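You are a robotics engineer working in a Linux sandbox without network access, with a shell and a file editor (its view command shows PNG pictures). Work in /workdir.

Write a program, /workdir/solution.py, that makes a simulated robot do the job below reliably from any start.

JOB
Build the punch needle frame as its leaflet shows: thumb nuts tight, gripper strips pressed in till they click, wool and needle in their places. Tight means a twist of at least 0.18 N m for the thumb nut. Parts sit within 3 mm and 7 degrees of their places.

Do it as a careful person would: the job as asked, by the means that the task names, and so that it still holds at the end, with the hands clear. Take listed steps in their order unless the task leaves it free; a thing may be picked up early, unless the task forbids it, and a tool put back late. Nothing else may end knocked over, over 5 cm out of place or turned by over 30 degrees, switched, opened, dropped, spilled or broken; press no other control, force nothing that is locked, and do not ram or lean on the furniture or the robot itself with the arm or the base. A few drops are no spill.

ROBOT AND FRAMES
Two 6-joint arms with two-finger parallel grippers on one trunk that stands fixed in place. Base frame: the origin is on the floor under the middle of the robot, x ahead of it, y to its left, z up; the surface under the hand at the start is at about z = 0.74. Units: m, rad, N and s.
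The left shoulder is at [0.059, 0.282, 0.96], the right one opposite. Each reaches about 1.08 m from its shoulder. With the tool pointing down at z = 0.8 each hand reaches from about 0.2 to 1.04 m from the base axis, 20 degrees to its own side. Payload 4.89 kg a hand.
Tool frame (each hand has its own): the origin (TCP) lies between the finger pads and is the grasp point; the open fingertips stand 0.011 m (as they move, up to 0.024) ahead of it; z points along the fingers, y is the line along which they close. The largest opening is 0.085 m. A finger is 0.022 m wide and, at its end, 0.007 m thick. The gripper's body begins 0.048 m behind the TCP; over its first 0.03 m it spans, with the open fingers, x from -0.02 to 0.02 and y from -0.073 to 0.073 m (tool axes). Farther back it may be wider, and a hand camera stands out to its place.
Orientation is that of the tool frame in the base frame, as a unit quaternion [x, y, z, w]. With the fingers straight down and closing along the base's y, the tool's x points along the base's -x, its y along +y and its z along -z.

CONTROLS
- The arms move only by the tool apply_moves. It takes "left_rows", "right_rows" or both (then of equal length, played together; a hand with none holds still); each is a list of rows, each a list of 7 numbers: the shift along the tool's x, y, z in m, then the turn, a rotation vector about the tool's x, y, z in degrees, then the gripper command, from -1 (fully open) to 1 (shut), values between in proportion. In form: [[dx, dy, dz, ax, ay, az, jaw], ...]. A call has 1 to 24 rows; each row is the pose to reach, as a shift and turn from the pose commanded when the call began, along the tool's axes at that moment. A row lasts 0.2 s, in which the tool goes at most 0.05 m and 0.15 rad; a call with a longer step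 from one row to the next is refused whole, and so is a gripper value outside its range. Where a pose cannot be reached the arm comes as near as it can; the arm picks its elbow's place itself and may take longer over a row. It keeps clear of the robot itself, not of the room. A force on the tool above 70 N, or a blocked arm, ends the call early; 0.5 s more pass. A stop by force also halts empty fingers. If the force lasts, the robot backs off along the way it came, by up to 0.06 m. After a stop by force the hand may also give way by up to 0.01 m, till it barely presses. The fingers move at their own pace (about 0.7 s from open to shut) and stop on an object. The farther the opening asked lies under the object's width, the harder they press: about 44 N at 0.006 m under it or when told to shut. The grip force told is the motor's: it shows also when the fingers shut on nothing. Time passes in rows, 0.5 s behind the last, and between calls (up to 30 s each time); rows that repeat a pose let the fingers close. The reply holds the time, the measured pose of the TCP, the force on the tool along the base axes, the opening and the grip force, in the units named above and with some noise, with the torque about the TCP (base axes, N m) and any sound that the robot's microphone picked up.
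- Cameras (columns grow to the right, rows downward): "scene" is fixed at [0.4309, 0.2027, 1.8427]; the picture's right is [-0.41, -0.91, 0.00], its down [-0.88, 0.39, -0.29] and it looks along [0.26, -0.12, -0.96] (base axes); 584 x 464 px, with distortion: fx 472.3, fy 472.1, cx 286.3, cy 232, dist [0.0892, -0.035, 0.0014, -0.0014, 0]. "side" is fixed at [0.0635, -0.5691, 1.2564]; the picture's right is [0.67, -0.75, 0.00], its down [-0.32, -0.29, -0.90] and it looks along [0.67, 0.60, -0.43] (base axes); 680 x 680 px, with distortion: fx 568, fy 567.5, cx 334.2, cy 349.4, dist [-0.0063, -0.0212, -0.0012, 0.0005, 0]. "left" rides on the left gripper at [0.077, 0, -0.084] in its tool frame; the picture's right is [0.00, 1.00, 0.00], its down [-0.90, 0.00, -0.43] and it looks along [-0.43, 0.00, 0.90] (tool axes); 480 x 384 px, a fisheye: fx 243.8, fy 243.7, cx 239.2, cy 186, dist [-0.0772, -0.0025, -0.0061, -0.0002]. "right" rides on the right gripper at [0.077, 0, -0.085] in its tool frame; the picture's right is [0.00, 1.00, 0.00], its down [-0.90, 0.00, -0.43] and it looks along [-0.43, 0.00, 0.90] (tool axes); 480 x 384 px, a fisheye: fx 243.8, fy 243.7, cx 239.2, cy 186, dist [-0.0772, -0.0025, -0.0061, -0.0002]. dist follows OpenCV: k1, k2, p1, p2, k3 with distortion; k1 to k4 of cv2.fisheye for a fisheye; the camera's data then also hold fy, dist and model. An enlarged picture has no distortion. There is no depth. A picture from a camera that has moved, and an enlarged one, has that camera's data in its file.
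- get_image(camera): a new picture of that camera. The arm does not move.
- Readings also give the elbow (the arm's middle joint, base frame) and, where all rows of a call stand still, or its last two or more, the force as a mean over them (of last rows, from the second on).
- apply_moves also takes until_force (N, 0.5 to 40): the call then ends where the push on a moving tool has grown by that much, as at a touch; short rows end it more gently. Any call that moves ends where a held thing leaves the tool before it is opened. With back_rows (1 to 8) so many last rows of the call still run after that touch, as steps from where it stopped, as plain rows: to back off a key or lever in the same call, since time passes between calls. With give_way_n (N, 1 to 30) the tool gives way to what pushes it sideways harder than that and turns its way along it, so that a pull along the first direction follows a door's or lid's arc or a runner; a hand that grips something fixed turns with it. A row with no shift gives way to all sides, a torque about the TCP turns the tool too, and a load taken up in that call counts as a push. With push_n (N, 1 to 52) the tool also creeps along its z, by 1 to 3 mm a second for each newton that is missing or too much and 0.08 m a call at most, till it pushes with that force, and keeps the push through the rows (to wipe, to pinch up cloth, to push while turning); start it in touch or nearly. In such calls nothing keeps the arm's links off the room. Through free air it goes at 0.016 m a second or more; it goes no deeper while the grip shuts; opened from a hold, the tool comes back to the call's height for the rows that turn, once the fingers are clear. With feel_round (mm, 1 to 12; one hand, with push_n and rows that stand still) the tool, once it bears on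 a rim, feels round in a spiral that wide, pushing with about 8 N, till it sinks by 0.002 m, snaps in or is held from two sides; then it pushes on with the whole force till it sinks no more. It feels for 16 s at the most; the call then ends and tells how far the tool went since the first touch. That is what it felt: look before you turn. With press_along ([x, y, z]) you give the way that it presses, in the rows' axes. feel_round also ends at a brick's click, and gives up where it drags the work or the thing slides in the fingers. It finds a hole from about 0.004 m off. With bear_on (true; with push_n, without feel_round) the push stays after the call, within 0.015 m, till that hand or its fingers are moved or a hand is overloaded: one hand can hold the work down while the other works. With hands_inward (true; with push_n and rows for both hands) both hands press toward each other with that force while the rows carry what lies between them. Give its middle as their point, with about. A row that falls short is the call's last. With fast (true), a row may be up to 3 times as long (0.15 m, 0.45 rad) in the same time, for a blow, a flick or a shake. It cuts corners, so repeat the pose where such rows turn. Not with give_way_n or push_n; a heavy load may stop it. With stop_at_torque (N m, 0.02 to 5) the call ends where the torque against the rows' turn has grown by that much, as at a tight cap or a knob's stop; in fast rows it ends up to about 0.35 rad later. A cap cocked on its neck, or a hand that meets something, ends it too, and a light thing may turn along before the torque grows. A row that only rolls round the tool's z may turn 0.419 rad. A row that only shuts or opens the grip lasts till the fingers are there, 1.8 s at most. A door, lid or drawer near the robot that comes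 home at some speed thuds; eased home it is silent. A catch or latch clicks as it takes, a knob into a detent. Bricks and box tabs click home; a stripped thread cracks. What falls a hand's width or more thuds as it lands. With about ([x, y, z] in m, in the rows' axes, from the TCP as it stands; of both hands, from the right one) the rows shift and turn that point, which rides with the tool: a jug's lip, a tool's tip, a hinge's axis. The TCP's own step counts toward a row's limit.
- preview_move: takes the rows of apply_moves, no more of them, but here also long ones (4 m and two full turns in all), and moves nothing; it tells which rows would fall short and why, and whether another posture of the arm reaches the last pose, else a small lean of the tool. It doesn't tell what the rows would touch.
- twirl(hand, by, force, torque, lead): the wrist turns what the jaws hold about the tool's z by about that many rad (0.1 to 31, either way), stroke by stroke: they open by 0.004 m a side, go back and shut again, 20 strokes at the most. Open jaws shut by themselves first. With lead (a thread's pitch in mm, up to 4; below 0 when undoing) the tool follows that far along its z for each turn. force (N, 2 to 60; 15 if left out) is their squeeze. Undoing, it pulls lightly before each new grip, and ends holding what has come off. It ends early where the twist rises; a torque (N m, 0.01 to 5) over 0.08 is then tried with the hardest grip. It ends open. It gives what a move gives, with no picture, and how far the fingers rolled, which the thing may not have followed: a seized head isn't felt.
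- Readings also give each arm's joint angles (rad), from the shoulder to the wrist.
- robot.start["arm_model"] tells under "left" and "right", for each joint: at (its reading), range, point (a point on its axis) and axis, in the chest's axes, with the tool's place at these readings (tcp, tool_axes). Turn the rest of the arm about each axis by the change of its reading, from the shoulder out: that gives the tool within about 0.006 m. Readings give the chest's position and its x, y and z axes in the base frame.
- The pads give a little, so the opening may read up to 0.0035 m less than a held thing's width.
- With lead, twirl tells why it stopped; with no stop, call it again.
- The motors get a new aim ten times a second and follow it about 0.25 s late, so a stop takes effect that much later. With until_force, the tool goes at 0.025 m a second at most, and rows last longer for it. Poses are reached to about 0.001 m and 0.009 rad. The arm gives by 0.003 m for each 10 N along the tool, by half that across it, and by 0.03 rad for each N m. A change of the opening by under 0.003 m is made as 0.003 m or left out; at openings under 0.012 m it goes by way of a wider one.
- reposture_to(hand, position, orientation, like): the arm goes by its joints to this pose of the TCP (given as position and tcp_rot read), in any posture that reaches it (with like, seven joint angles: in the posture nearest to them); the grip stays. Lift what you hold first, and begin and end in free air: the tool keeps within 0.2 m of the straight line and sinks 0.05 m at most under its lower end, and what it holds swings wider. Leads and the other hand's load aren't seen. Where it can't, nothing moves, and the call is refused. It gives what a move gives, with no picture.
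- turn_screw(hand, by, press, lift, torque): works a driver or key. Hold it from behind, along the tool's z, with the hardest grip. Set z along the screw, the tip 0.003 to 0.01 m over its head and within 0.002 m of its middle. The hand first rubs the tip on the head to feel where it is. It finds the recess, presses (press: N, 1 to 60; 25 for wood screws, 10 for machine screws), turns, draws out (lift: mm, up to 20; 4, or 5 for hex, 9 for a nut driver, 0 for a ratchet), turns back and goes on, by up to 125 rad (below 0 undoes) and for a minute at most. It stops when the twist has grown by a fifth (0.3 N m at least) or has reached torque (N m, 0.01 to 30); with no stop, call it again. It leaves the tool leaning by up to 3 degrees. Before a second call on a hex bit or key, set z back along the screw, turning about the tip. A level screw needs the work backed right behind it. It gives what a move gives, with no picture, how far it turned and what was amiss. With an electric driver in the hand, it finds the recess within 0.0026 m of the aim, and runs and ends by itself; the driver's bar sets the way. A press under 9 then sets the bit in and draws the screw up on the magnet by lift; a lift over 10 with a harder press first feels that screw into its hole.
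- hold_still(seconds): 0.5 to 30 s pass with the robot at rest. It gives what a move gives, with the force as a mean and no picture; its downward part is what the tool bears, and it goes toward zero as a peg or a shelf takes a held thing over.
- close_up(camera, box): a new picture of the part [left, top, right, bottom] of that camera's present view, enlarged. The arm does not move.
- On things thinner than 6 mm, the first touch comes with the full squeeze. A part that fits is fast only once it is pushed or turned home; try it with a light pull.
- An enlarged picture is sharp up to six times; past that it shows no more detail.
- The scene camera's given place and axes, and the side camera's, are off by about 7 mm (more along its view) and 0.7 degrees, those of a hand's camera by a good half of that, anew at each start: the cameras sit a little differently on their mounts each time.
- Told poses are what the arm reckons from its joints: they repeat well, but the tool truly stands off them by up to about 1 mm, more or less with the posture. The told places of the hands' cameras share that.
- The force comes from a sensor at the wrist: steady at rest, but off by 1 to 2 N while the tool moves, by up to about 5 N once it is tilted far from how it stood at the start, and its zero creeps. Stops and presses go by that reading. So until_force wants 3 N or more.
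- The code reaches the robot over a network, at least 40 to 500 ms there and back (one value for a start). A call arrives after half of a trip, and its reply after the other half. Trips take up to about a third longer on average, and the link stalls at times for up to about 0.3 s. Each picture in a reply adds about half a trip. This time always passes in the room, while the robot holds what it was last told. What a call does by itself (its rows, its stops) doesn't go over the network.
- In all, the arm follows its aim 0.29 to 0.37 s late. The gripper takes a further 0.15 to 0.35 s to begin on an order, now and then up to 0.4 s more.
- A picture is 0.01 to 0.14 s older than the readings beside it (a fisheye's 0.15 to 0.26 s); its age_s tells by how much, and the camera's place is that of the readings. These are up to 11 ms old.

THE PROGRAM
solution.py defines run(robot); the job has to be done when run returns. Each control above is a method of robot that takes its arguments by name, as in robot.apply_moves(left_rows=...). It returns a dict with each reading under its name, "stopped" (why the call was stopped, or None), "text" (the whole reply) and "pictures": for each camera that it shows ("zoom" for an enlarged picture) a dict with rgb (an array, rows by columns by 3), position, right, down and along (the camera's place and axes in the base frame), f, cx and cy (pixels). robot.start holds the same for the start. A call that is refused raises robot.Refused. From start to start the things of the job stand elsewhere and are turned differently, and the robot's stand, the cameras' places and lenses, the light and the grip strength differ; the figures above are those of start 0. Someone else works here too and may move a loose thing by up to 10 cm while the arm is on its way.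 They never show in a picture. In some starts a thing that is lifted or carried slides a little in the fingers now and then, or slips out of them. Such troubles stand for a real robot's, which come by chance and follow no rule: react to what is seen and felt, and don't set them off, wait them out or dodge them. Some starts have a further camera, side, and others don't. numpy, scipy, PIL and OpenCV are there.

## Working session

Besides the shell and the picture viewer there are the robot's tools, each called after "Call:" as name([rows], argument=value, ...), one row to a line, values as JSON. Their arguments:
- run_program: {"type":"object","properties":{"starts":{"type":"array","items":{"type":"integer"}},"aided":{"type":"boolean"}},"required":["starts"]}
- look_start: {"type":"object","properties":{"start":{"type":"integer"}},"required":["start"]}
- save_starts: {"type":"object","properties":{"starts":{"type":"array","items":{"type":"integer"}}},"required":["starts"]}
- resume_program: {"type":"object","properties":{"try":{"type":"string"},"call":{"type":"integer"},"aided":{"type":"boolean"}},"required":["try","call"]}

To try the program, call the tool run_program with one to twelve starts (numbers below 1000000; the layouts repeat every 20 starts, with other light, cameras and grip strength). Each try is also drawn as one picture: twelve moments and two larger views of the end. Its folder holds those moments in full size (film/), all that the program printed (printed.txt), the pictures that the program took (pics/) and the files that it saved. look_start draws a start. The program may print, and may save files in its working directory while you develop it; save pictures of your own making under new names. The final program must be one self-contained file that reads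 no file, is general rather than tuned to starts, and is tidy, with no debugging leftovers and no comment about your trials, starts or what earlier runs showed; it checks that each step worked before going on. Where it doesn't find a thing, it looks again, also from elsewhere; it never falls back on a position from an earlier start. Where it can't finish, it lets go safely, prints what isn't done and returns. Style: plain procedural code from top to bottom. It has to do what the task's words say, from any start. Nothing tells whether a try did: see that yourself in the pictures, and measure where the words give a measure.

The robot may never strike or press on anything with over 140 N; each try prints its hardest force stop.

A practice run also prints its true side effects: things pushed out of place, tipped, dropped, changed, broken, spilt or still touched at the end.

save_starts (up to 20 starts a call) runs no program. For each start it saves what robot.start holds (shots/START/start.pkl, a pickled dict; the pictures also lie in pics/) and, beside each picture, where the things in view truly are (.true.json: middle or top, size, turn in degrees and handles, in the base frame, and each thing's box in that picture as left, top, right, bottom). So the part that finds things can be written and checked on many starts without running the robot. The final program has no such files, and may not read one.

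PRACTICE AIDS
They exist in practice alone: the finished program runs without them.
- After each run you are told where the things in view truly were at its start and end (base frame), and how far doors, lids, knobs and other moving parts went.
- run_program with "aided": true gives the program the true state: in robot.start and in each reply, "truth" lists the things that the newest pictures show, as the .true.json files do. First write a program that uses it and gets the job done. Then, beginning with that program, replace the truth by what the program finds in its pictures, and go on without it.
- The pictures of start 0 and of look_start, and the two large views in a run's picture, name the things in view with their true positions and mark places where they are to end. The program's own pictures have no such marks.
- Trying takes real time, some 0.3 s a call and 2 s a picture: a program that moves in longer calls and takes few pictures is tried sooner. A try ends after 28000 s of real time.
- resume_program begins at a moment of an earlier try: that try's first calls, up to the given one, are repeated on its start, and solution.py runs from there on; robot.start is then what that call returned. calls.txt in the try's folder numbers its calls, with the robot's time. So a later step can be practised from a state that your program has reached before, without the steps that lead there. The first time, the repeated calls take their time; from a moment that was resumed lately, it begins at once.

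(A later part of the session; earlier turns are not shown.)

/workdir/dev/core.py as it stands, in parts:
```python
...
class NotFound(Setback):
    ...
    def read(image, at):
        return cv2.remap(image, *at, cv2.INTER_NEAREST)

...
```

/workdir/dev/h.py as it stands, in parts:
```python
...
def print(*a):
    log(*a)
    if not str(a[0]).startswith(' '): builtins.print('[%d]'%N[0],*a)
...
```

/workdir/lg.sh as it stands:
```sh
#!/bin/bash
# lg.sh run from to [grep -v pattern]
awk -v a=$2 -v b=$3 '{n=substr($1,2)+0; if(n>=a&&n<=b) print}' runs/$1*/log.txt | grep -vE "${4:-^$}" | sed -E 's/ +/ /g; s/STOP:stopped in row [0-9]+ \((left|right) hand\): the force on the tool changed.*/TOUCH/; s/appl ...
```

```bash
cd /workdir; W=175 ./lg.sh 037_start153 916 945 'scan_along' | cut -c1-175 | head -60;  W=175 ./lg.sh 037_start153 1092 1320 'scan_along|trim' | cut -c1-175 | grep -v "apply_moves left {} " | head -150
```

```text
[916] fit check_grip long strip 0.34 d [-0. 0. -0.] [0 0 0] at [703.4 249.5 890.9] 
[916] fit check_grip long strip 0.34 d [-0. 0. -0.] [0 0 0] at [703.4 249.5 890.9] 
[916] fit check_grip long strip 0.91 d [-1.2 0. -0. ] [0 1 1] at [703.4 248.4 890.9] 
[916] fit check_grip long strip 0.91 d [ 0. -0. 0.] [0 0 0] at [703.4 248.4 890.9] 
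[917] fit check_base base 0.83 d [ 0.1 -0.2 -0.1] [0 0 2] at [787.1 215.5 763.9] 
[918] fit check_host long rail 0.93 d [-0.1 0.1 0. ] [0 0 1] at [702.1 248.9 838.5] 
[921] trim [1.7 0.6 0.2] [-0.7 1.5 -6.1] -> [ 0.1 -0.3 0.3] [-0.7 1.3 2.4]
[922] . left {'until_force': 5.0} p [702.7 248.8 892.2] F [1.1, 0.7, 0.1] M [-0.11, 0.2, 0.0] w 12.0 g 30 TOUCH
[923] fit check_grip long strip 0.93 d [-0.1 0. 0. ] [0 0 0] at [702.4 248.8 861.4] 
[924] . left {'push_n': 10, 'feel_round': 3} p [700.5 251.6 885.9] F [11.2, -1.9, 5.3] M [-0.13, 0.02, -0.13] w 12.0 g 30 the left tool went since the first touch: [-0.0021, 0
[925] . left {} p [700.1 252.1 886. ] F [11.8, -2.1, 1.1] M [-0.09, -0.1, -0.15] w 12.0 g 30 
[926] . left {'until_force': 5.0} p [700.3 252.4 886. ] F [2.6, 0.2, 1.4] M [-0.03, 0.19, -0.04] w 12.0 g 30 TOUCH
[927] fit check_grip long strip 0.86 d [-0.1 -0. -0. ] [0 0 1] at [700.5 252.4 855.2] 
[927] lower long strip 7.9 -> 1.5
[930] . left {} p [698.8 251.8 925.7] F [0.9, 0.5, 0.2] M [-0.07, 0.17, -0.01] w 0.0 g 28 
[931] . left {} p [700.8 252.1 915.5] F [1.1, 0.4, 1.0] M [-0.06, 0.19, -0.02] w 0.0 g 29 
[932] . left {} p [700.3 253. 915.2] F [1.1, 0.7, 0.9] M [-0.12, 0.17, -0.02] w 0.0 g 29 
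[933] . left {} p [700.3 253. 915.2] F [1.1, 0.5, 0.8] M [-0.09, 0.18, -0.01] w 0.0 g 29 
[933] trim [ 0.4 -0.3 0.2] [ 2.8 -0. 3. ] -> [-0.1 0.6 -0.1] [4.3 1.4 3. ]
[934] . left {'until_force': 5.0} p [701. 252.3 893.9] F [1.3, 0.7, 1.6] M [-0.12, 0.17, -0.01] w 0.0 g 26 TOUCH
[935] . left {'push_n': 22} p [701.1 252.6 892.4] F [-0.1, 0.8, 23.4] M [-0.06, 0.17, -0.01] w 0.0 g 26 heard: snap
[936] . left {} p [699.9 252.8 892.8] F [1.7, 0.1, 2.1] M [-0.07, 0.13, 0.0] w 0.0 g 26 
[937] . left {} p [700.3 252.4 922.2] F [0.7, 0.9, 0.6] M [-0.12, 0.13, -0.01] w 0.0 g 29 
[939] CHECKPOINT 14 3398s
[939] == 14 short strip
[943] fit examine short strip 0.80 d [ 0.6 0. -0.3] [0 0 3] at [623.6 -78.5 751.7] 
[943] fit examine short strip 0.81 d [ 0. -0. -0.1] [0 0 0] at [637.6 -77.2 751.6] 
[1092] CHECKPOINT 18 3684s
[1092] == 18 long strip
[1096] fit examine long strip 0.67 d [-0.6 -0.7 -1.3] [ 0 0 -5] at [871.8 246.4 854.6] 
[1096] fit examine long strip 0.77 d [-0.3 0.4 0.5] [-37 0 -15] at [871.5 246.6 855.1] 
[1096] fit examine long strip 0.77 d [-0. 0. 0.] [0 0 0] at [871.5 246.6 855.1] 
[1096] plan long strip left cost 0.49 lean 2 open 24 grasp [-0. 0. 32.7] 1s
[1100] fit take_hold long strip 0.99 d [ 0.4 -0.2 0.2] [ 0 0 -1] at [871.9 246.4 855.3] 
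[1104] . left {'until_force': 5.0} p [872.2 247.7 888.2] F [1.3, 0.3, 0.8] M [-0.06, 0.2, -0.01] w 24.3 g 0 
[1105] closed w 12.0 g 31 [1.0, 0.5, 0.9]
[1106] . left {'until_force': 8} p [872. 247.3 937.8] F [0.7, 0.9, 0.6] M [-0.15, 0.13, 0.0] w 12.0 g 31 
[1107] fit check_grip long strip 0.88 d [ 0.4 -0.4 0. ] [ 0 0 -1] at [871.7 246.4 905.1] 
[1107] fit check_grip long strip 0.88 d [ 0.4 -0.4 0. ] [ 0 0 -1] at [871.7 246.4 905.1] 
[1109] fit check_grip long strip 0.83 d [-0.1 0.1 0. ] [0 0 0] at [873.2 248.8 891.5] 
[1109] fit check_grip long strip 0.83 d [-0.1 0.1 0. ] [0 0 0] at [873.2 248.8 891.5] 
[1110] fit check_base base 0.83 d [-1. -1.8 0. ] [0 0 1] at [786. 216.7 764. ] 
[1111] fit check_host long rail 0.38 d [-0.1 0. 0. ] [0 0 0] at [871.9 246.8 838.5] 
[1115] . left {'until_force': 5.0} p [872.3 247. 888.5] F [0.6, 0.8, 2.7] M [-0.21, 0.2, -0.02] w 12.0 g 31 TOUCH
[1116] fit check_grip long strip 0.98 d [-0.1 0.2 0. ] [0 0 0] at [872.1 247. 855.8] 
[1116] lower long strip 2.2 -> 2.2
[1119] . left {} p [872.4 247.1 927.8] F [1.3, 0.7, 0.6] M [-0.12, 0.23, -0.02] w 0.0 g 29 
[1120] . left {} p [871.8 247.7 915.4] F [0.9, 0.6, 1.3] M [-0.08, 0.17, 0.03] w 0.0 g 29 
[1121] . left {} p [872.2 246.7 915.5] F [1.1, 0.5, 1.1] M [-0.07, 0.19, 0.02] w 0.0 g 29 
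[1122] . left {} p [872.2 246.8 915.5] F [1.1, 0.6, 1.1] M [-0.09, 0.19, 0.03] w 0.0 g 29 
[1123] . left {'until_force': 5.0} p [872.6 246.9 896.1] F [1.6, 1.0, 1.9] M [-0.15, 0.21, 0.02] w 0.0 g 26 TOUCH
[1124] . left {'push_n': 22} p [872.5 246.8 895.5] F [-2.3, 2.3, 21.1] M [-0.34, 0.32, -0.04] w 0.0 g 25 
[1125] . left {} p [872.6 246.8 896. ] F [0.8, 0.9, 5.9] M [-0.15, 0.26, -0.01] w 0.0 g 26 
[1126] . left {'push_n': 36} p [872.5 246.9 895.3] F [-5.0, 2.9, 35.0] M [-0.44, 0.37, -0.03] w 0.0 g 26 
[1127] . left {} p [872.6 246.7 895.8] F [-0.4, 1.5, 9.3] M [-0.22, 0.22, -0.02] w 0.0 g 26 
[1128] . left {'push_n': 50} p [872.7 246.9 895.2] F [-8.8, 3.7, 50.7] M [-0.52, 0.45, -0.05] w 0.0 g 26 
[1129] . left {} p [872.6 246.8 895.8] F [3.9, 0.4, 10.6] M [-0.25, 0.12, 0.01] w 0.0 g 26 
[1130] . left {} p [872.7 246.8 920.8] F [1.2, 0.6, 0.7] M [-0.09, 0.2, 0.0] w 0.0 g 29 
[1131] . left {} p [872.7 246.8 920.6] F [1.1, 0.4, 0.5] M [-0.07, 0.18, 0.0] w 0.0 g 29 
[1132] . left {} p [872.3 293.8 915.4] F [1.3, 0.4, 0.9] M [-0.07, 0.2, -0.03] w 0.0 g 29 
[1133] . left {} p [872.4 293.3 915.5] F [1.2, 0.4, 0.8] M [-0.08, 0.19, -0.03] w 0.0 g 28 
[1134] . left {} p [873.2 293.9 915.3] F [1.2, 0.1, 1.0] M [-0.03, 0.19, -0.01] w 0.0 g 29 
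[1135] . left {'until_force': 5.0} p [873.1 294. 894.2] F [1.1, 0.8, 2.2] M [-0.14, 0.19, -0.01] w 0.0 g 26 TOUCH
[1136] . left {'push_n': 22} p [873.4 293.9 893.6] F [-4.3, 1.9, 22.0] M [-0.32, 0.32, -0.03] w 0.0 g 26 
[1137] . left {} p [873.4 293.8 894. ] F [-0.4, 1.0, 5.2] M [-0.17, 0.19, -0.03] w 0.0 g 26 
[1138] . left {'push_n': 36} p [873.4 293.9 893.4] F [-6.8, 2.6, 36.3] M [-0.47, 0.37, -0.06] w 0.0 g 26 
[1139] . left {} p [873.5 293.8 893.9] F [-1.2, 0.9, 7.2] M [-0.16, 0.21, -0.03] w 0.0 g 26 
[1140] . left {'push_n': 50} p [873.5 294. 893.3] F [-9.5, 2.9, 48.7] M [-0.53, 0.44, -0.05] w 0.0 g 26 
[1141] . left {} p [873.4 293.8 893.8] F [-0.1, 2.3, 12.0] M [-0.23, 0.23, -0.06] w 0.0 g 26 
[1142] . left {} p [873.4 293.9 917.4] F [1.4, 0.8, 0.4] M [-0.11, 0.22, -0.03] w 0.0 g 28 
[1143] . left {} p [873.4 293.9 917.4] F [1.5, 0.6, 0.3] M [-0.1, 0.24, -0.02] w 0.0 g 28 
[1144] . left {} p [871.3 200.4 916. ] F [1.4, 0.9, 0.5] M [-0.12, 0.23, 0.0] w 0.0 g 29 
[1145] . left {'until_force': 5.0} p [871.3 200.3 898. ] F [0.5, 0.8, 2.5] M [-0.12, 0.23, 0.02] w 0.0 g 26 TOUCH
[1146] . left {'push_n': 22} p [871.1 200.2 897.4] F [-2.9, 2.1, 22.0] M [-0.28, 0.28, -0.02] w 0.0 g 26 
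[1147] . left {} p [871.2 200.1 897.9] F [0.6, 0.8, 5.8] M [-0.12, 0.23, 0.0] w 0.0 g 26 
[1148] . left {'push_n': 36} p [871.2 200.2 897.3] F [-6.3, 2.9, 35.4] M [-0.39, 0.38, -0.05] w 0.0 g 26 
[1149] . left {} p [871.2 200.1 897.7] F [-0.6, 1.3, 10.8] M [-0.22, 0.24, -0.02] w 0.0 g 26 
[1150] . left {'push_n': 50} p [871.3 200.2 897.1] F [-9.8, 4.0, 49.3] M [-0.51, 0.48, -0.04] w 0.0 g 26 
[1151] . left {} p [871.3 200.1 897.6] F [-1.2, 1.6, 12.6] M [-0.23, 0.28, -0.04] w 0.0 g 26 
[1152] . left {} p [871.2 200. 920.8] F [1.2, 0.7, 0.4] M [-0.11, 0.21, 0.0] w 0.0 g 29 
[1152] ! the long strip does not click in
[1152] Setback: the long strip does not click in.
[1154] fit check_base base 0.81 d [ 0.2 0.8 -0.8] [0 0 0] at [786.2 217.5 763.2] 
[1157] fit relocate wide tray 0.98 d [0. 0. 0.2] [0 0 0] at [ 766. -110.4 740.7] 
[1160] fit relocate narrow tray 0.97 d [ 0. 0. -0.2] [0 0 0] at [608.1 201. 739.5] 
[1162] fit relocate wide tray 0.99 d [-0. 0. -0.1] [0 0 0] at [713.8 557.8 739.8] 
[1162] == 18 long strip
[1166] fit examine long strip 0.83 d [ 0.4 -0.9 -1.2] [0 0 7] at [872.5 246. 854.6] 
[1166] fit examine long strip 0.86 d [ 0.4 0. -0.6] [ 0 0 -8] at [872.9 246.1 854. ] 
[1167] . left {} p [ 872.4 271.6 1017.2] F [1.5, 0.8, 0.3] M [-0.15, 0.25, -0.02] w 0.0 g 29 
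[1168] . left {} p [872.7 246.3 914.2] F [1.4, 0.3, 1.0] M [-0.04, 0.23, 0.01] w 0.0 g 29 
[1169] . left {'until_force': 5.0} p [872.9 246.4 896.2] F [1.1, 0.3, 2.4] M [-0.07, 0.23, 0.0] w 0.0 g 26 TOUCH
[1170] . left {'push_n': 22} p [873. 246.3 895.4] F [-2.5, 1.7, 22.7] M [-0.29, 0.32, -0.03] w 0.0 g 26 
[1171] . left {} p [873. 246.2 895.9] F [0.6, 0.6, 5.3] M [-0.09, 0.22, -0.03] w 0.0 g 26 
[1172] . left {'push_n': 36} p [873. 246.3 895.2] F [-5.6, 2.3, 36.8] M [-0.37, 0.38, -0.04] w 0.0 g 26 
[1173] . left {} p [873. 246.2 895.8] F [2.6, 1.9, 7.5] M [-0.16, 0.15, -0.02] w 0.0 g 26 
[1174] . left {'push_n': 50} p [873. 246.3 895.1] F [-7.4, 4.1, 49.7] M [-0.42, 0.41, -0.04] w 0.0 g 26 
[1175] . left {} p [873. 246.2 895.6] F [2.3, 2.0, 12.1] M [-0.15, 0.19, 0.0] w 0.0 g 25 
[1176] . left {} p [872.8 246.3 919.5] F [1.4, 0.5, 0.4] M [-0.06, 0.24, -0.03] w 0.0 g 29 
[1177] . left {} p [872.8 246.3 919.4] F [1.4, 0.6, 0.3] M [-0.1, 0.25, -0.03] w 0.0 g 29 
[1178] . left {} p [873.3 292.4 914.7] F [1.5, 0.4, 0.4] M [-0.07, 0.22, 0.0] w 0.0 g 28 
[1179] . left {} p [874.1 293.2 913.7] F [1.3, 0.3, 0.7] M [-0.05, 0.24, 0.0] w 0.0 g 29 
[1180] . left {} p [874.1 293.1 913.7] F [1.1, 0.2, 0.7] M [-0.03, 0.21, 0.0] w 0.0 g 29 
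[1181] . left {'until_force': 5.0} p [873.8 292.5 894.2] F [1.0, 0.3, 2.0] M [-0.06, 0.26, 0.0] w 0.0 g 26 TOUCH
[1182] . left {'push_n': 22} p [873.6 292.5 893.7] F [-4.0, 1.0, 22.2] M [-0.23, 0.38, -0.02] w 0.0 g 26 
[1183] . left {} p [873.7 292.4 894.2] F [0.3, 0.2, 5.1] M [-0.07, 0.26, -0.02] w 0.0 g 26 
[1184] . left {'push_n': 36} p [873.7 292.5 893.5] F [-7.0, 1.6, 36.1] M [-0.36, 0.44, -0.03] w 0.0 g 26 
[1185] . left {} p [873.7 292.4 894. ] F [-1.0, 0.0, 8.8] M [-0.07, 0.29, -0.01] w 0.0 g 26 
[1186] . left {'push_n': 50} p [873.8 292.6 893.4] F [-9.7, 1.8, 50.2] M [-0.39, 0.51, -0.02] w 0.0 g 26 
[1187] . left {} p [873.8 292.4 893.9] F [-1.8, 0.6, 10.9] M [-0.16, 0.28, -0.06] w 0.0 g 26 
[1188] . left {} p [874. 292.4 918.9] F [1.3, 0.5, 0.2] M [-0.08, 0.21, -0.01] w 0.0 g 28 
[1189] . left {} p [874. 292.4 918.8] F [1.3, 0.4, 0.4] M [-0.06, 0.2, -0.01] w 0.0 g 29 
[1190] . left {} p [871.6 199.5 912.8] F [1.3, 0.5, 0.3] M [-0.08, 0.22, 0.0] w 0.0 g 29 
[1191] . left {} p [871.6 199.6 914.2] F [1.4, 0.7, 0.5] M [-0.11, 0.25, 0.0] w 0.0 g 29 
[1192] . left {} p [871.6 199.6 914.1] F [1.4, 0.8, 0.5] M [-0.13, 0.26, 0.0] w 0.0 g 29 
[1193] . left {'until_force': 5.0} p [872.4 200.2 898. ] F [1.8, 1.0, 1.5] M [-0.13, 0.25, -0.01] w 0.0 g 26 TOUCH
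[1194] . left {'push_n': 22} p [872.3 200.2 897.3] F [-1.9, 2.0, 22.4] M [-0.29, 0.35, -0.05] w 0.0 g 26 
[1195] . left {} p [872.4 200.1 897.8] F [0.5, 0.8, 5.7] M [-0.13, 0.22, -0.04] w 0.0 g 26 
[1196] . left {'push_n': 36} p [872.4 200.2 897.2] F [-5.1, 2.9, 36.1] M [-0.39, 0.38, -0.06] w 0.0 g 26 
[1197] . left {} p [872.5 200.1 897.7] F [0.0, 1.0, 7.4] M [-0.15, 0.24, -0.03] w 0.0 g 26 
[1198] . left {'push_n': 50} p [872.5 200.3 897. ] F [-9.1, 3.6, 49.5] M [-0.44, 0.42, -0.06] w 0.0 g 26 
[1199] . left {} p [872.4 200.1 897.6] F [1.5, 2.1, 12.4] M [-0.15, 0.21, 0.0] w 0.0 g 26 
[1200] . left {} p [872.5 199.9 921.2] F [1.5, 0.3, 0.4] M [-0.06, 0.24, -0.05] w 0.0 g 29 
[1200] ! the long strip does not click in
[1200] Setback: the long strip does not click in.
[1202] fit check_base base 0.82 d [ 0.1 0.5 -0.9] [0 0 1] at [786.3 218. 763.1] 
[1205] fit relocate wide tray 0.99 d [ 0. -0. 0.1] [0 0 0] at [ 765.7 -110.4 740.5] 
[1208] fit relocate narrow tray 0.94 d [ 0.1 -0. -0.3] [0 0 0] at [607.9 201.1 739.3] 
[1210] fit relocate wide tray 0.99 d [-0. 0. -0.1] [0 0 0] at [714.1 557.8 739.8] 
[1210] == 18 long strip
[1214] fit examine long strip 0.64 d [-0.4 -0.2 0.3] [ 0 0 -2] at [872.5 245.9 854.3] 
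[1214] fit examine long strip 0.96 d [-0. 0.2 0.9] [-34 2 0] at [872.5 245.9 855.2] 
[1214] fit examine long strip 0.96 d [-0. 0. 0.] [0 0 0] at [872.5 245.9 855.2] 
[1214] plan long strip left cost 0.48 lean 2 open 24 grasp [-0. 0. 32.7] 1s
[1218] fit take_hold long strip 0.98 d [-0.1 0.2 0.1] [0 0 0] at [872.3 246. 855.3] 
[1222] . left {'until_force': 5.0} p [872.1 246.7 888. ] F [0.9, 0.2, 0.6] M [-0.04, 0.16, -0.01] w 23.9 g 0 
[1223] closed w 12.0 g 30 [1.3, 0.3, 0.5]
[1224] . left {'until_force': 8} p [872.4 247.1 938.2] F [1.2, 0.2, 0.0] M [-0.05, 0.2, 0.0] w 12.0 g 30 
[1225] fit check_grip long strip 0.81 d [-0.1 -0. 0. ] [0 0 0] at [872.2 245.9 905.5] 
[1225] fit check_grip long strip 0.81 d [-0.1 -0. 0. ] [0 0 0] at [872.2 245.9 905.5] 
[1227] fit check_grip long strip 0.82 d [ 0.2 -0.1 0. ] [0 0 0] at [871.8 248.2 891.1] 
[1227] fit check_grip long strip 0.82 d [ 0.2 -0.1 0. ] [0 0 0] at [871.8 248.2 891.1] 
[1228] fit check_base base 0.81 d [ 0.2 -0.9 0.4] [ 0 0 -2] at [786.5 217.1 764.4] 
[1229] fit check_host long rail 0.31 d [-0.1 0. -0. ] [0 0 0] at [872.4 247.1 838.9] 
[1233] . left {'until_force': 5.0} p [872.7 246.3 887.9] F [1.0, 0.5, 1.8] M [-0.03, 0.19, -0.01] w 12.0 g 31 TOUCH
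[1234] fit check_grip long strip 0.83 d [0.1 0.1 0. ] [0 0 0] at [872.7 246.3 855.2] 
[1234] lower long strip 1.3 -> 1.3
[1237] . left {} p [872.8 246.3 928.2] F [1.0, 0.1, 0.0] M [-0.03, 0.18, -0.03] w 0.0 g 28 
[1238] . left {} p [872.3 245.8 914.9] F [1.2, -0.1, 0.4] M [-0.01, 0.2, 0.03] w 0.0 g 28 
[1239] . left {} p [872.3 245.8 915.1] F [1.0, -0.1, 0.5] M [0.0, 0.17, 0.02] w 0.0 g 29 
[1240] . left {} p [873.4 246.7 915. ] F [1.0, -0.2, 0.3] M [0.02, 0.16, 0.03] w 0.0 g 28 
[1241] . left {'until_force': 5.0} p [873.3 246.6 896. ] F [1.4, 0.3, 1.5] M [-0.04, 0.23, 0.01] w 0.0 g 26 TOUCH
[1242] . left {'push_n': 22} p [873.1 246.6 895.6] F [-2.3, 1.5, 22.5] M [-0.23, 0.31, -0.02] w 0.0 g 26 
[1243] . left {} p [872.8 246.3 896.1] F [0.3, 0.3, 4.4] M [-0.06, 0.25, 0.01] w 0.0 g 26 
[1244] . left {'push_n': 36} p [872.7 246.5 895.4] F [-5.5, 2.0, 36.3] M [-0.33, 0.36, -0.04] w 0.0 g 26 
[1245] . left {} p [872.8 246.3 895.9] F [0.1, 0.4, 8.3] M [-0.05, 0.25, -0.02] w 0.0 g 26 
[1246] . left {'push_n': 50} p [872.9 246.5 895.3] F [-9.0, 3.1, 49.9] M [-0.42, 0.43, -0.03] w 0.0 g 26 
[1247] . left {} p [872.9 246.3 895.8] F [-0.3, 0.5, 11.6] M [-0.09, 0.27, -0.01] w 0.0 g 26 
[1248] . left {} p [872.8 246.4 919.5] F [1.0, 0.1, 0.3] M [-0.02, 0.18, -0.02] w 0.0 g 29 
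[1249] . left {} p [872.8 246.4 919.4] F [1.1, 0.1, 0.4] M [-0.02, 0.2, -0.02] w 0.0 g 29 
[1250] . left {} p [873.1 292.8 914.7] F [1.1, -0.1, 0.4] M [0.0, 0.17, -0.01] w 0.0 g 28 
[1251] . left {} p [873.6 292.7 915.3] F [1.1, -0.2, 0.3] M [0.0, 0.18, -0.02] w 0.0 g 29 
[1252] . left {'until_force': 5.0} p [873.6 292.6 894.3] F [0.8, -0.2, 1.6] M [0.01, 0.15, 0.01] w 0.0 g 26 TOUCH
[1253] . left {'push_n': 22} p [873.4 292.9 893.6] F [-4.1, 0.7, 21.9] M [-0.15, 0.3, -0.03] w 0.0 g 26 
[1254] . left {} p [873.4 292.8 894.1] F [-0.6, 0.0, 5.0] M [-0.01, 0.2, -0.01] w 0.0 g 25 
[1255] . left {'push_n': 36} p [873.5 292.9 893.5] F [-6.5, 1.3, 34.4] M [-0.3, 0.34, -0.04] w 0.0 g 26 
[1256] . left {} p [873.5 292.8 894. ] F [-1.4, 0.4, 8.5] M [-0.11, 0.23, -0.04] w 0.0 g 25 
[1257] . left {'push_n': 50} p [873.6 293. 893.4] F [-9.3, 1.8, 48.7] M [-0.4, 0.45, -0.05] w 0.0 g 27 
[1258] . left {} p [873.7 292.8 893.9] F [-2.2, 0.4, 11.8] M [-0.14, 0.3, -0.07] w 0.0 g 26 
[1259] . left {} p [873.9 292.7 917.8] F [1.1, 0.0, 0.3] M [-0.01, 0.19, -0.02] w 0.0 g 29 
[1260] . left {} p [873.9 292.7 917.8] F [1.3, -0.1, 0.3] M [-0.01, 0.21, -0.01] w 0.0 g 28 
[1261] . left {} p [871.7 199.7 915.5] F [1.1, 0.0, 0.3] M [-0.01, 0.19, 0.03] w 0.0 g 28 
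[1262] . left {'until_force': 5.0} p [871.3 199.8 897.9] F [1.5, 0.3, 2.0] M [-0.04, 0.22, 0.0] w 0.0 g 26 TOUCH
[1263] . left {'push_n': 22} p [871.1 199.9 897.2] F [-2.9, 1.5, 21.6] M [-0.2, 0.33, -0.03] w 0.0 g 26 
[1264] . left {} p [871.1 199.8 897.6] F [0.7, 0.5, 7.0] M [-0.06, 0.27, -0.01] w 0.0 g 26 
[1265] . left {'push_n': 36} p [871.1 199.9 897.1] F [-6.6, 2.5, 35.1] M [-0.3, 0.42, -0.05] w 0.0 g 26 
[1266] . left {} p [871.2 199.8 897.5] F [-0.3, 0.6, 10.1] M [-0.1, 0.27, -0.04] w 0.0 g 26 
```

```bash
cd /workdir; cat > /tmp/clk.py <<'EOF'
import re,glob,collections
C=collections.Counter()
for f in sorted(glob.glob('/workdir/runs/0[23]*/log.txt')):
    L=open(f).read().split('\n'); cur=None
    for l in L:
        m=re.match(r'\[(\d+)\] == \d+ (.*)',l)
        if m: cur=dict(name=m[2],touch=[],n=m[1],pr=[],low='') if 'strip' in m[2] else None; continue
        if not cur: continue
        if '  lower ' in l: cur['low']=l.split('strip')[1]
        m=re.search(r"until_force': 5.0\} p \[(.*?)\].* w 0\.0 ",l)
        if m: cur['touch'].append([float(x) for x in m[1].split()])
        m=re.search(r"push_n': (\d+)\}",l)
        if m: cur['pr'].append(int(m[1]))
        if 'snap' in l:
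            C[(len(cur['touch']),cur['pr'][-1] if cur['pr'] else 0)]+=1
            if len(cur['touch'])>1: print(f[14:26],cur['n'],cur['name'],'LATE',cur['low'],[t[2] for t in cur['touch']],cur['pr'])
            cur=None
        elif 'Setback' in l and 'click' in l:
            C['fail']+=1; print(f[14:26],cur['n'],cur['name'],'FAIL',cur['low'],[t[2] for t in cur['touch']],cur['pr']); cur=None
print(C)
EOF
python3 /tmp/clk.py
```

```text
021_start65/ 713 short strip FAIL  short 3.8 [895.9, 893.9, 897.7] [22, 36, 50, 22, 36, 50, 22, 36, 50]
028_start118 683 long strip LATE  1.9 -> 1.9 [897.1, 895.5, 894.7] [22, 36, 50, 22, 36, 50, 22]
037_start153 713 long strip FAIL  2.3 -> 1.9 [896.0, 894.2, 898.0] [22, 36, 50, 22, 36, 50, 22, 36, 50]
037_start153 786 long strip FAIL  [896.2, 894.2, 898.0] [22, 36, 50, 22, 36, 50]
037_start153 828 long strip FAIL  1.7 -> 1.7 [896.4, 894.8, 898.0] [22, 36, 50, 22, 36, 50, 22, 36, 50]
037_start153 1092 long strip FAIL  2.2 -> 2.2 [896.1, 894.2, 898.0] [22, 36, 50, 22, 36, 50, 22, 36, 50]
037_start153 1162 long strip FAIL  [896.2, 894.2, 898.0] [22, 36, 50, 22, 36, 50, 22, 36, 50]
037_start153 1210 long strip FAIL  1.3 -> 1.3 [896.0, 894.3, 897.9] [22, 36, 50, 22, 36, 50, 22, 36, 50]
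037_start159 726 long strip FAIL  1.4 -> 1.8 [896.5, 898.4, 894.5] [22, 36, 50, 22, 36, 50, 22, 36, 50]
037_start159 798 long strip FAIL  1.1 -> 1.5 [896.7, 898.3, 894.7] [22, 36, 50, 22, 36, 50, 22, 36, 50]
037_start163 621 long strip FAIL  1.6 -> 1.6 [896.6, 895.2, 898.3] [22, 36, 50, 22, 36, 50, 22, 36, 50]
037_start164 789 short strip FAIL  3.0 -> 1.5 [896.5, 894.7, 898.5] [22, 36, 50, 22, 36, 50, 22, 36, 50]
037_start173 645 long strip FAIL  2.2 -> 2.2 [897.0, 895.5, 898.7] [22, 36, 50, 22, 36, 50, 22, 36, 50]
037_start173 718 long strip FAIL  2.1 -> 2.1 [897.1, 895.0, 898.5] [22, 36, 50, 22, 36, 50, 22, 36, 50]
037_start174 777 short strip FAIL  1.7 -> 1.8 [896.2, 894.5, 897.8] [22, 36, 50, 22, 36, 50, 22, 36, 50]
Counter({(1, 22): 139, (1, 36): 80, (0, 0): 19, 'fail': 14, (3, 22): 1})
```

```bash
cd /workdir; for p in $(ls runs | cut -c1-3 | sort -u | tail -16); do n=$(ls -d runs/${p}_* | wc -l); f=$(cat runs/${p}_*/printed.txt | grep -c "not click"); d=$(ls -d runs/${p}_* | head -1); echo $p n=$n fails=$f snaps=$(cat runs/${p}_*/log.txt 2>/dev/null | grep -c snap) $(md5sum < $d/solution.py | cut -c1-6) $(ls runs | grep ^$p | cut -c10- | tr '\n' ' '); done
```

```text
022 n=2 fails=0 snaps=0 ea02fe 12 16
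023 n=1 fails=0 snaps=0 3c583f 16
024 n=1 fails=0 snaps=0 eac824 16
025 n=12 fails=0 snaps=16 87737c 81 82 83 87 91 92 94 95 96 97 98 99
026 n=12 fails=0 snaps=48 9fd5f3 100 101 102 103 104 105 106 107 108 109 110 111
027 n=1 fails=0 snaps=0 c09a9b 105
028 n=12 fails=0 snaps=44 523aa6 112 113 114 115 116 117 118 119 120 121 122 123
029 n=12 fails=0 snaps=44 36fbc2 108 114 121 124 125 126 127 128 129 130 131 132
030 n=1 fails=0 snaps=0 8576d8 132
031 n=1 fails=0 snaps=0 4b83e7 132
032 n=2 fails=0 snaps=0 10410c 132 134
033 n=12 fails=0 snaps=18 c67482 133 135 136 137 138 139 140 141 142 143 144 154
034 n=1 fails=0 snaps=0 cac5ac 144
035 n=1 fails=0 snaps=0 ced820 142
036 n=12 fails=2 snaps=0 10c992 145 146 147 148 149 150 151 152 153 155 156 157
037 n=12 fails=13 snaps=44 577531 153 158 159 160 161 162 163 164 173 174 178 179
```

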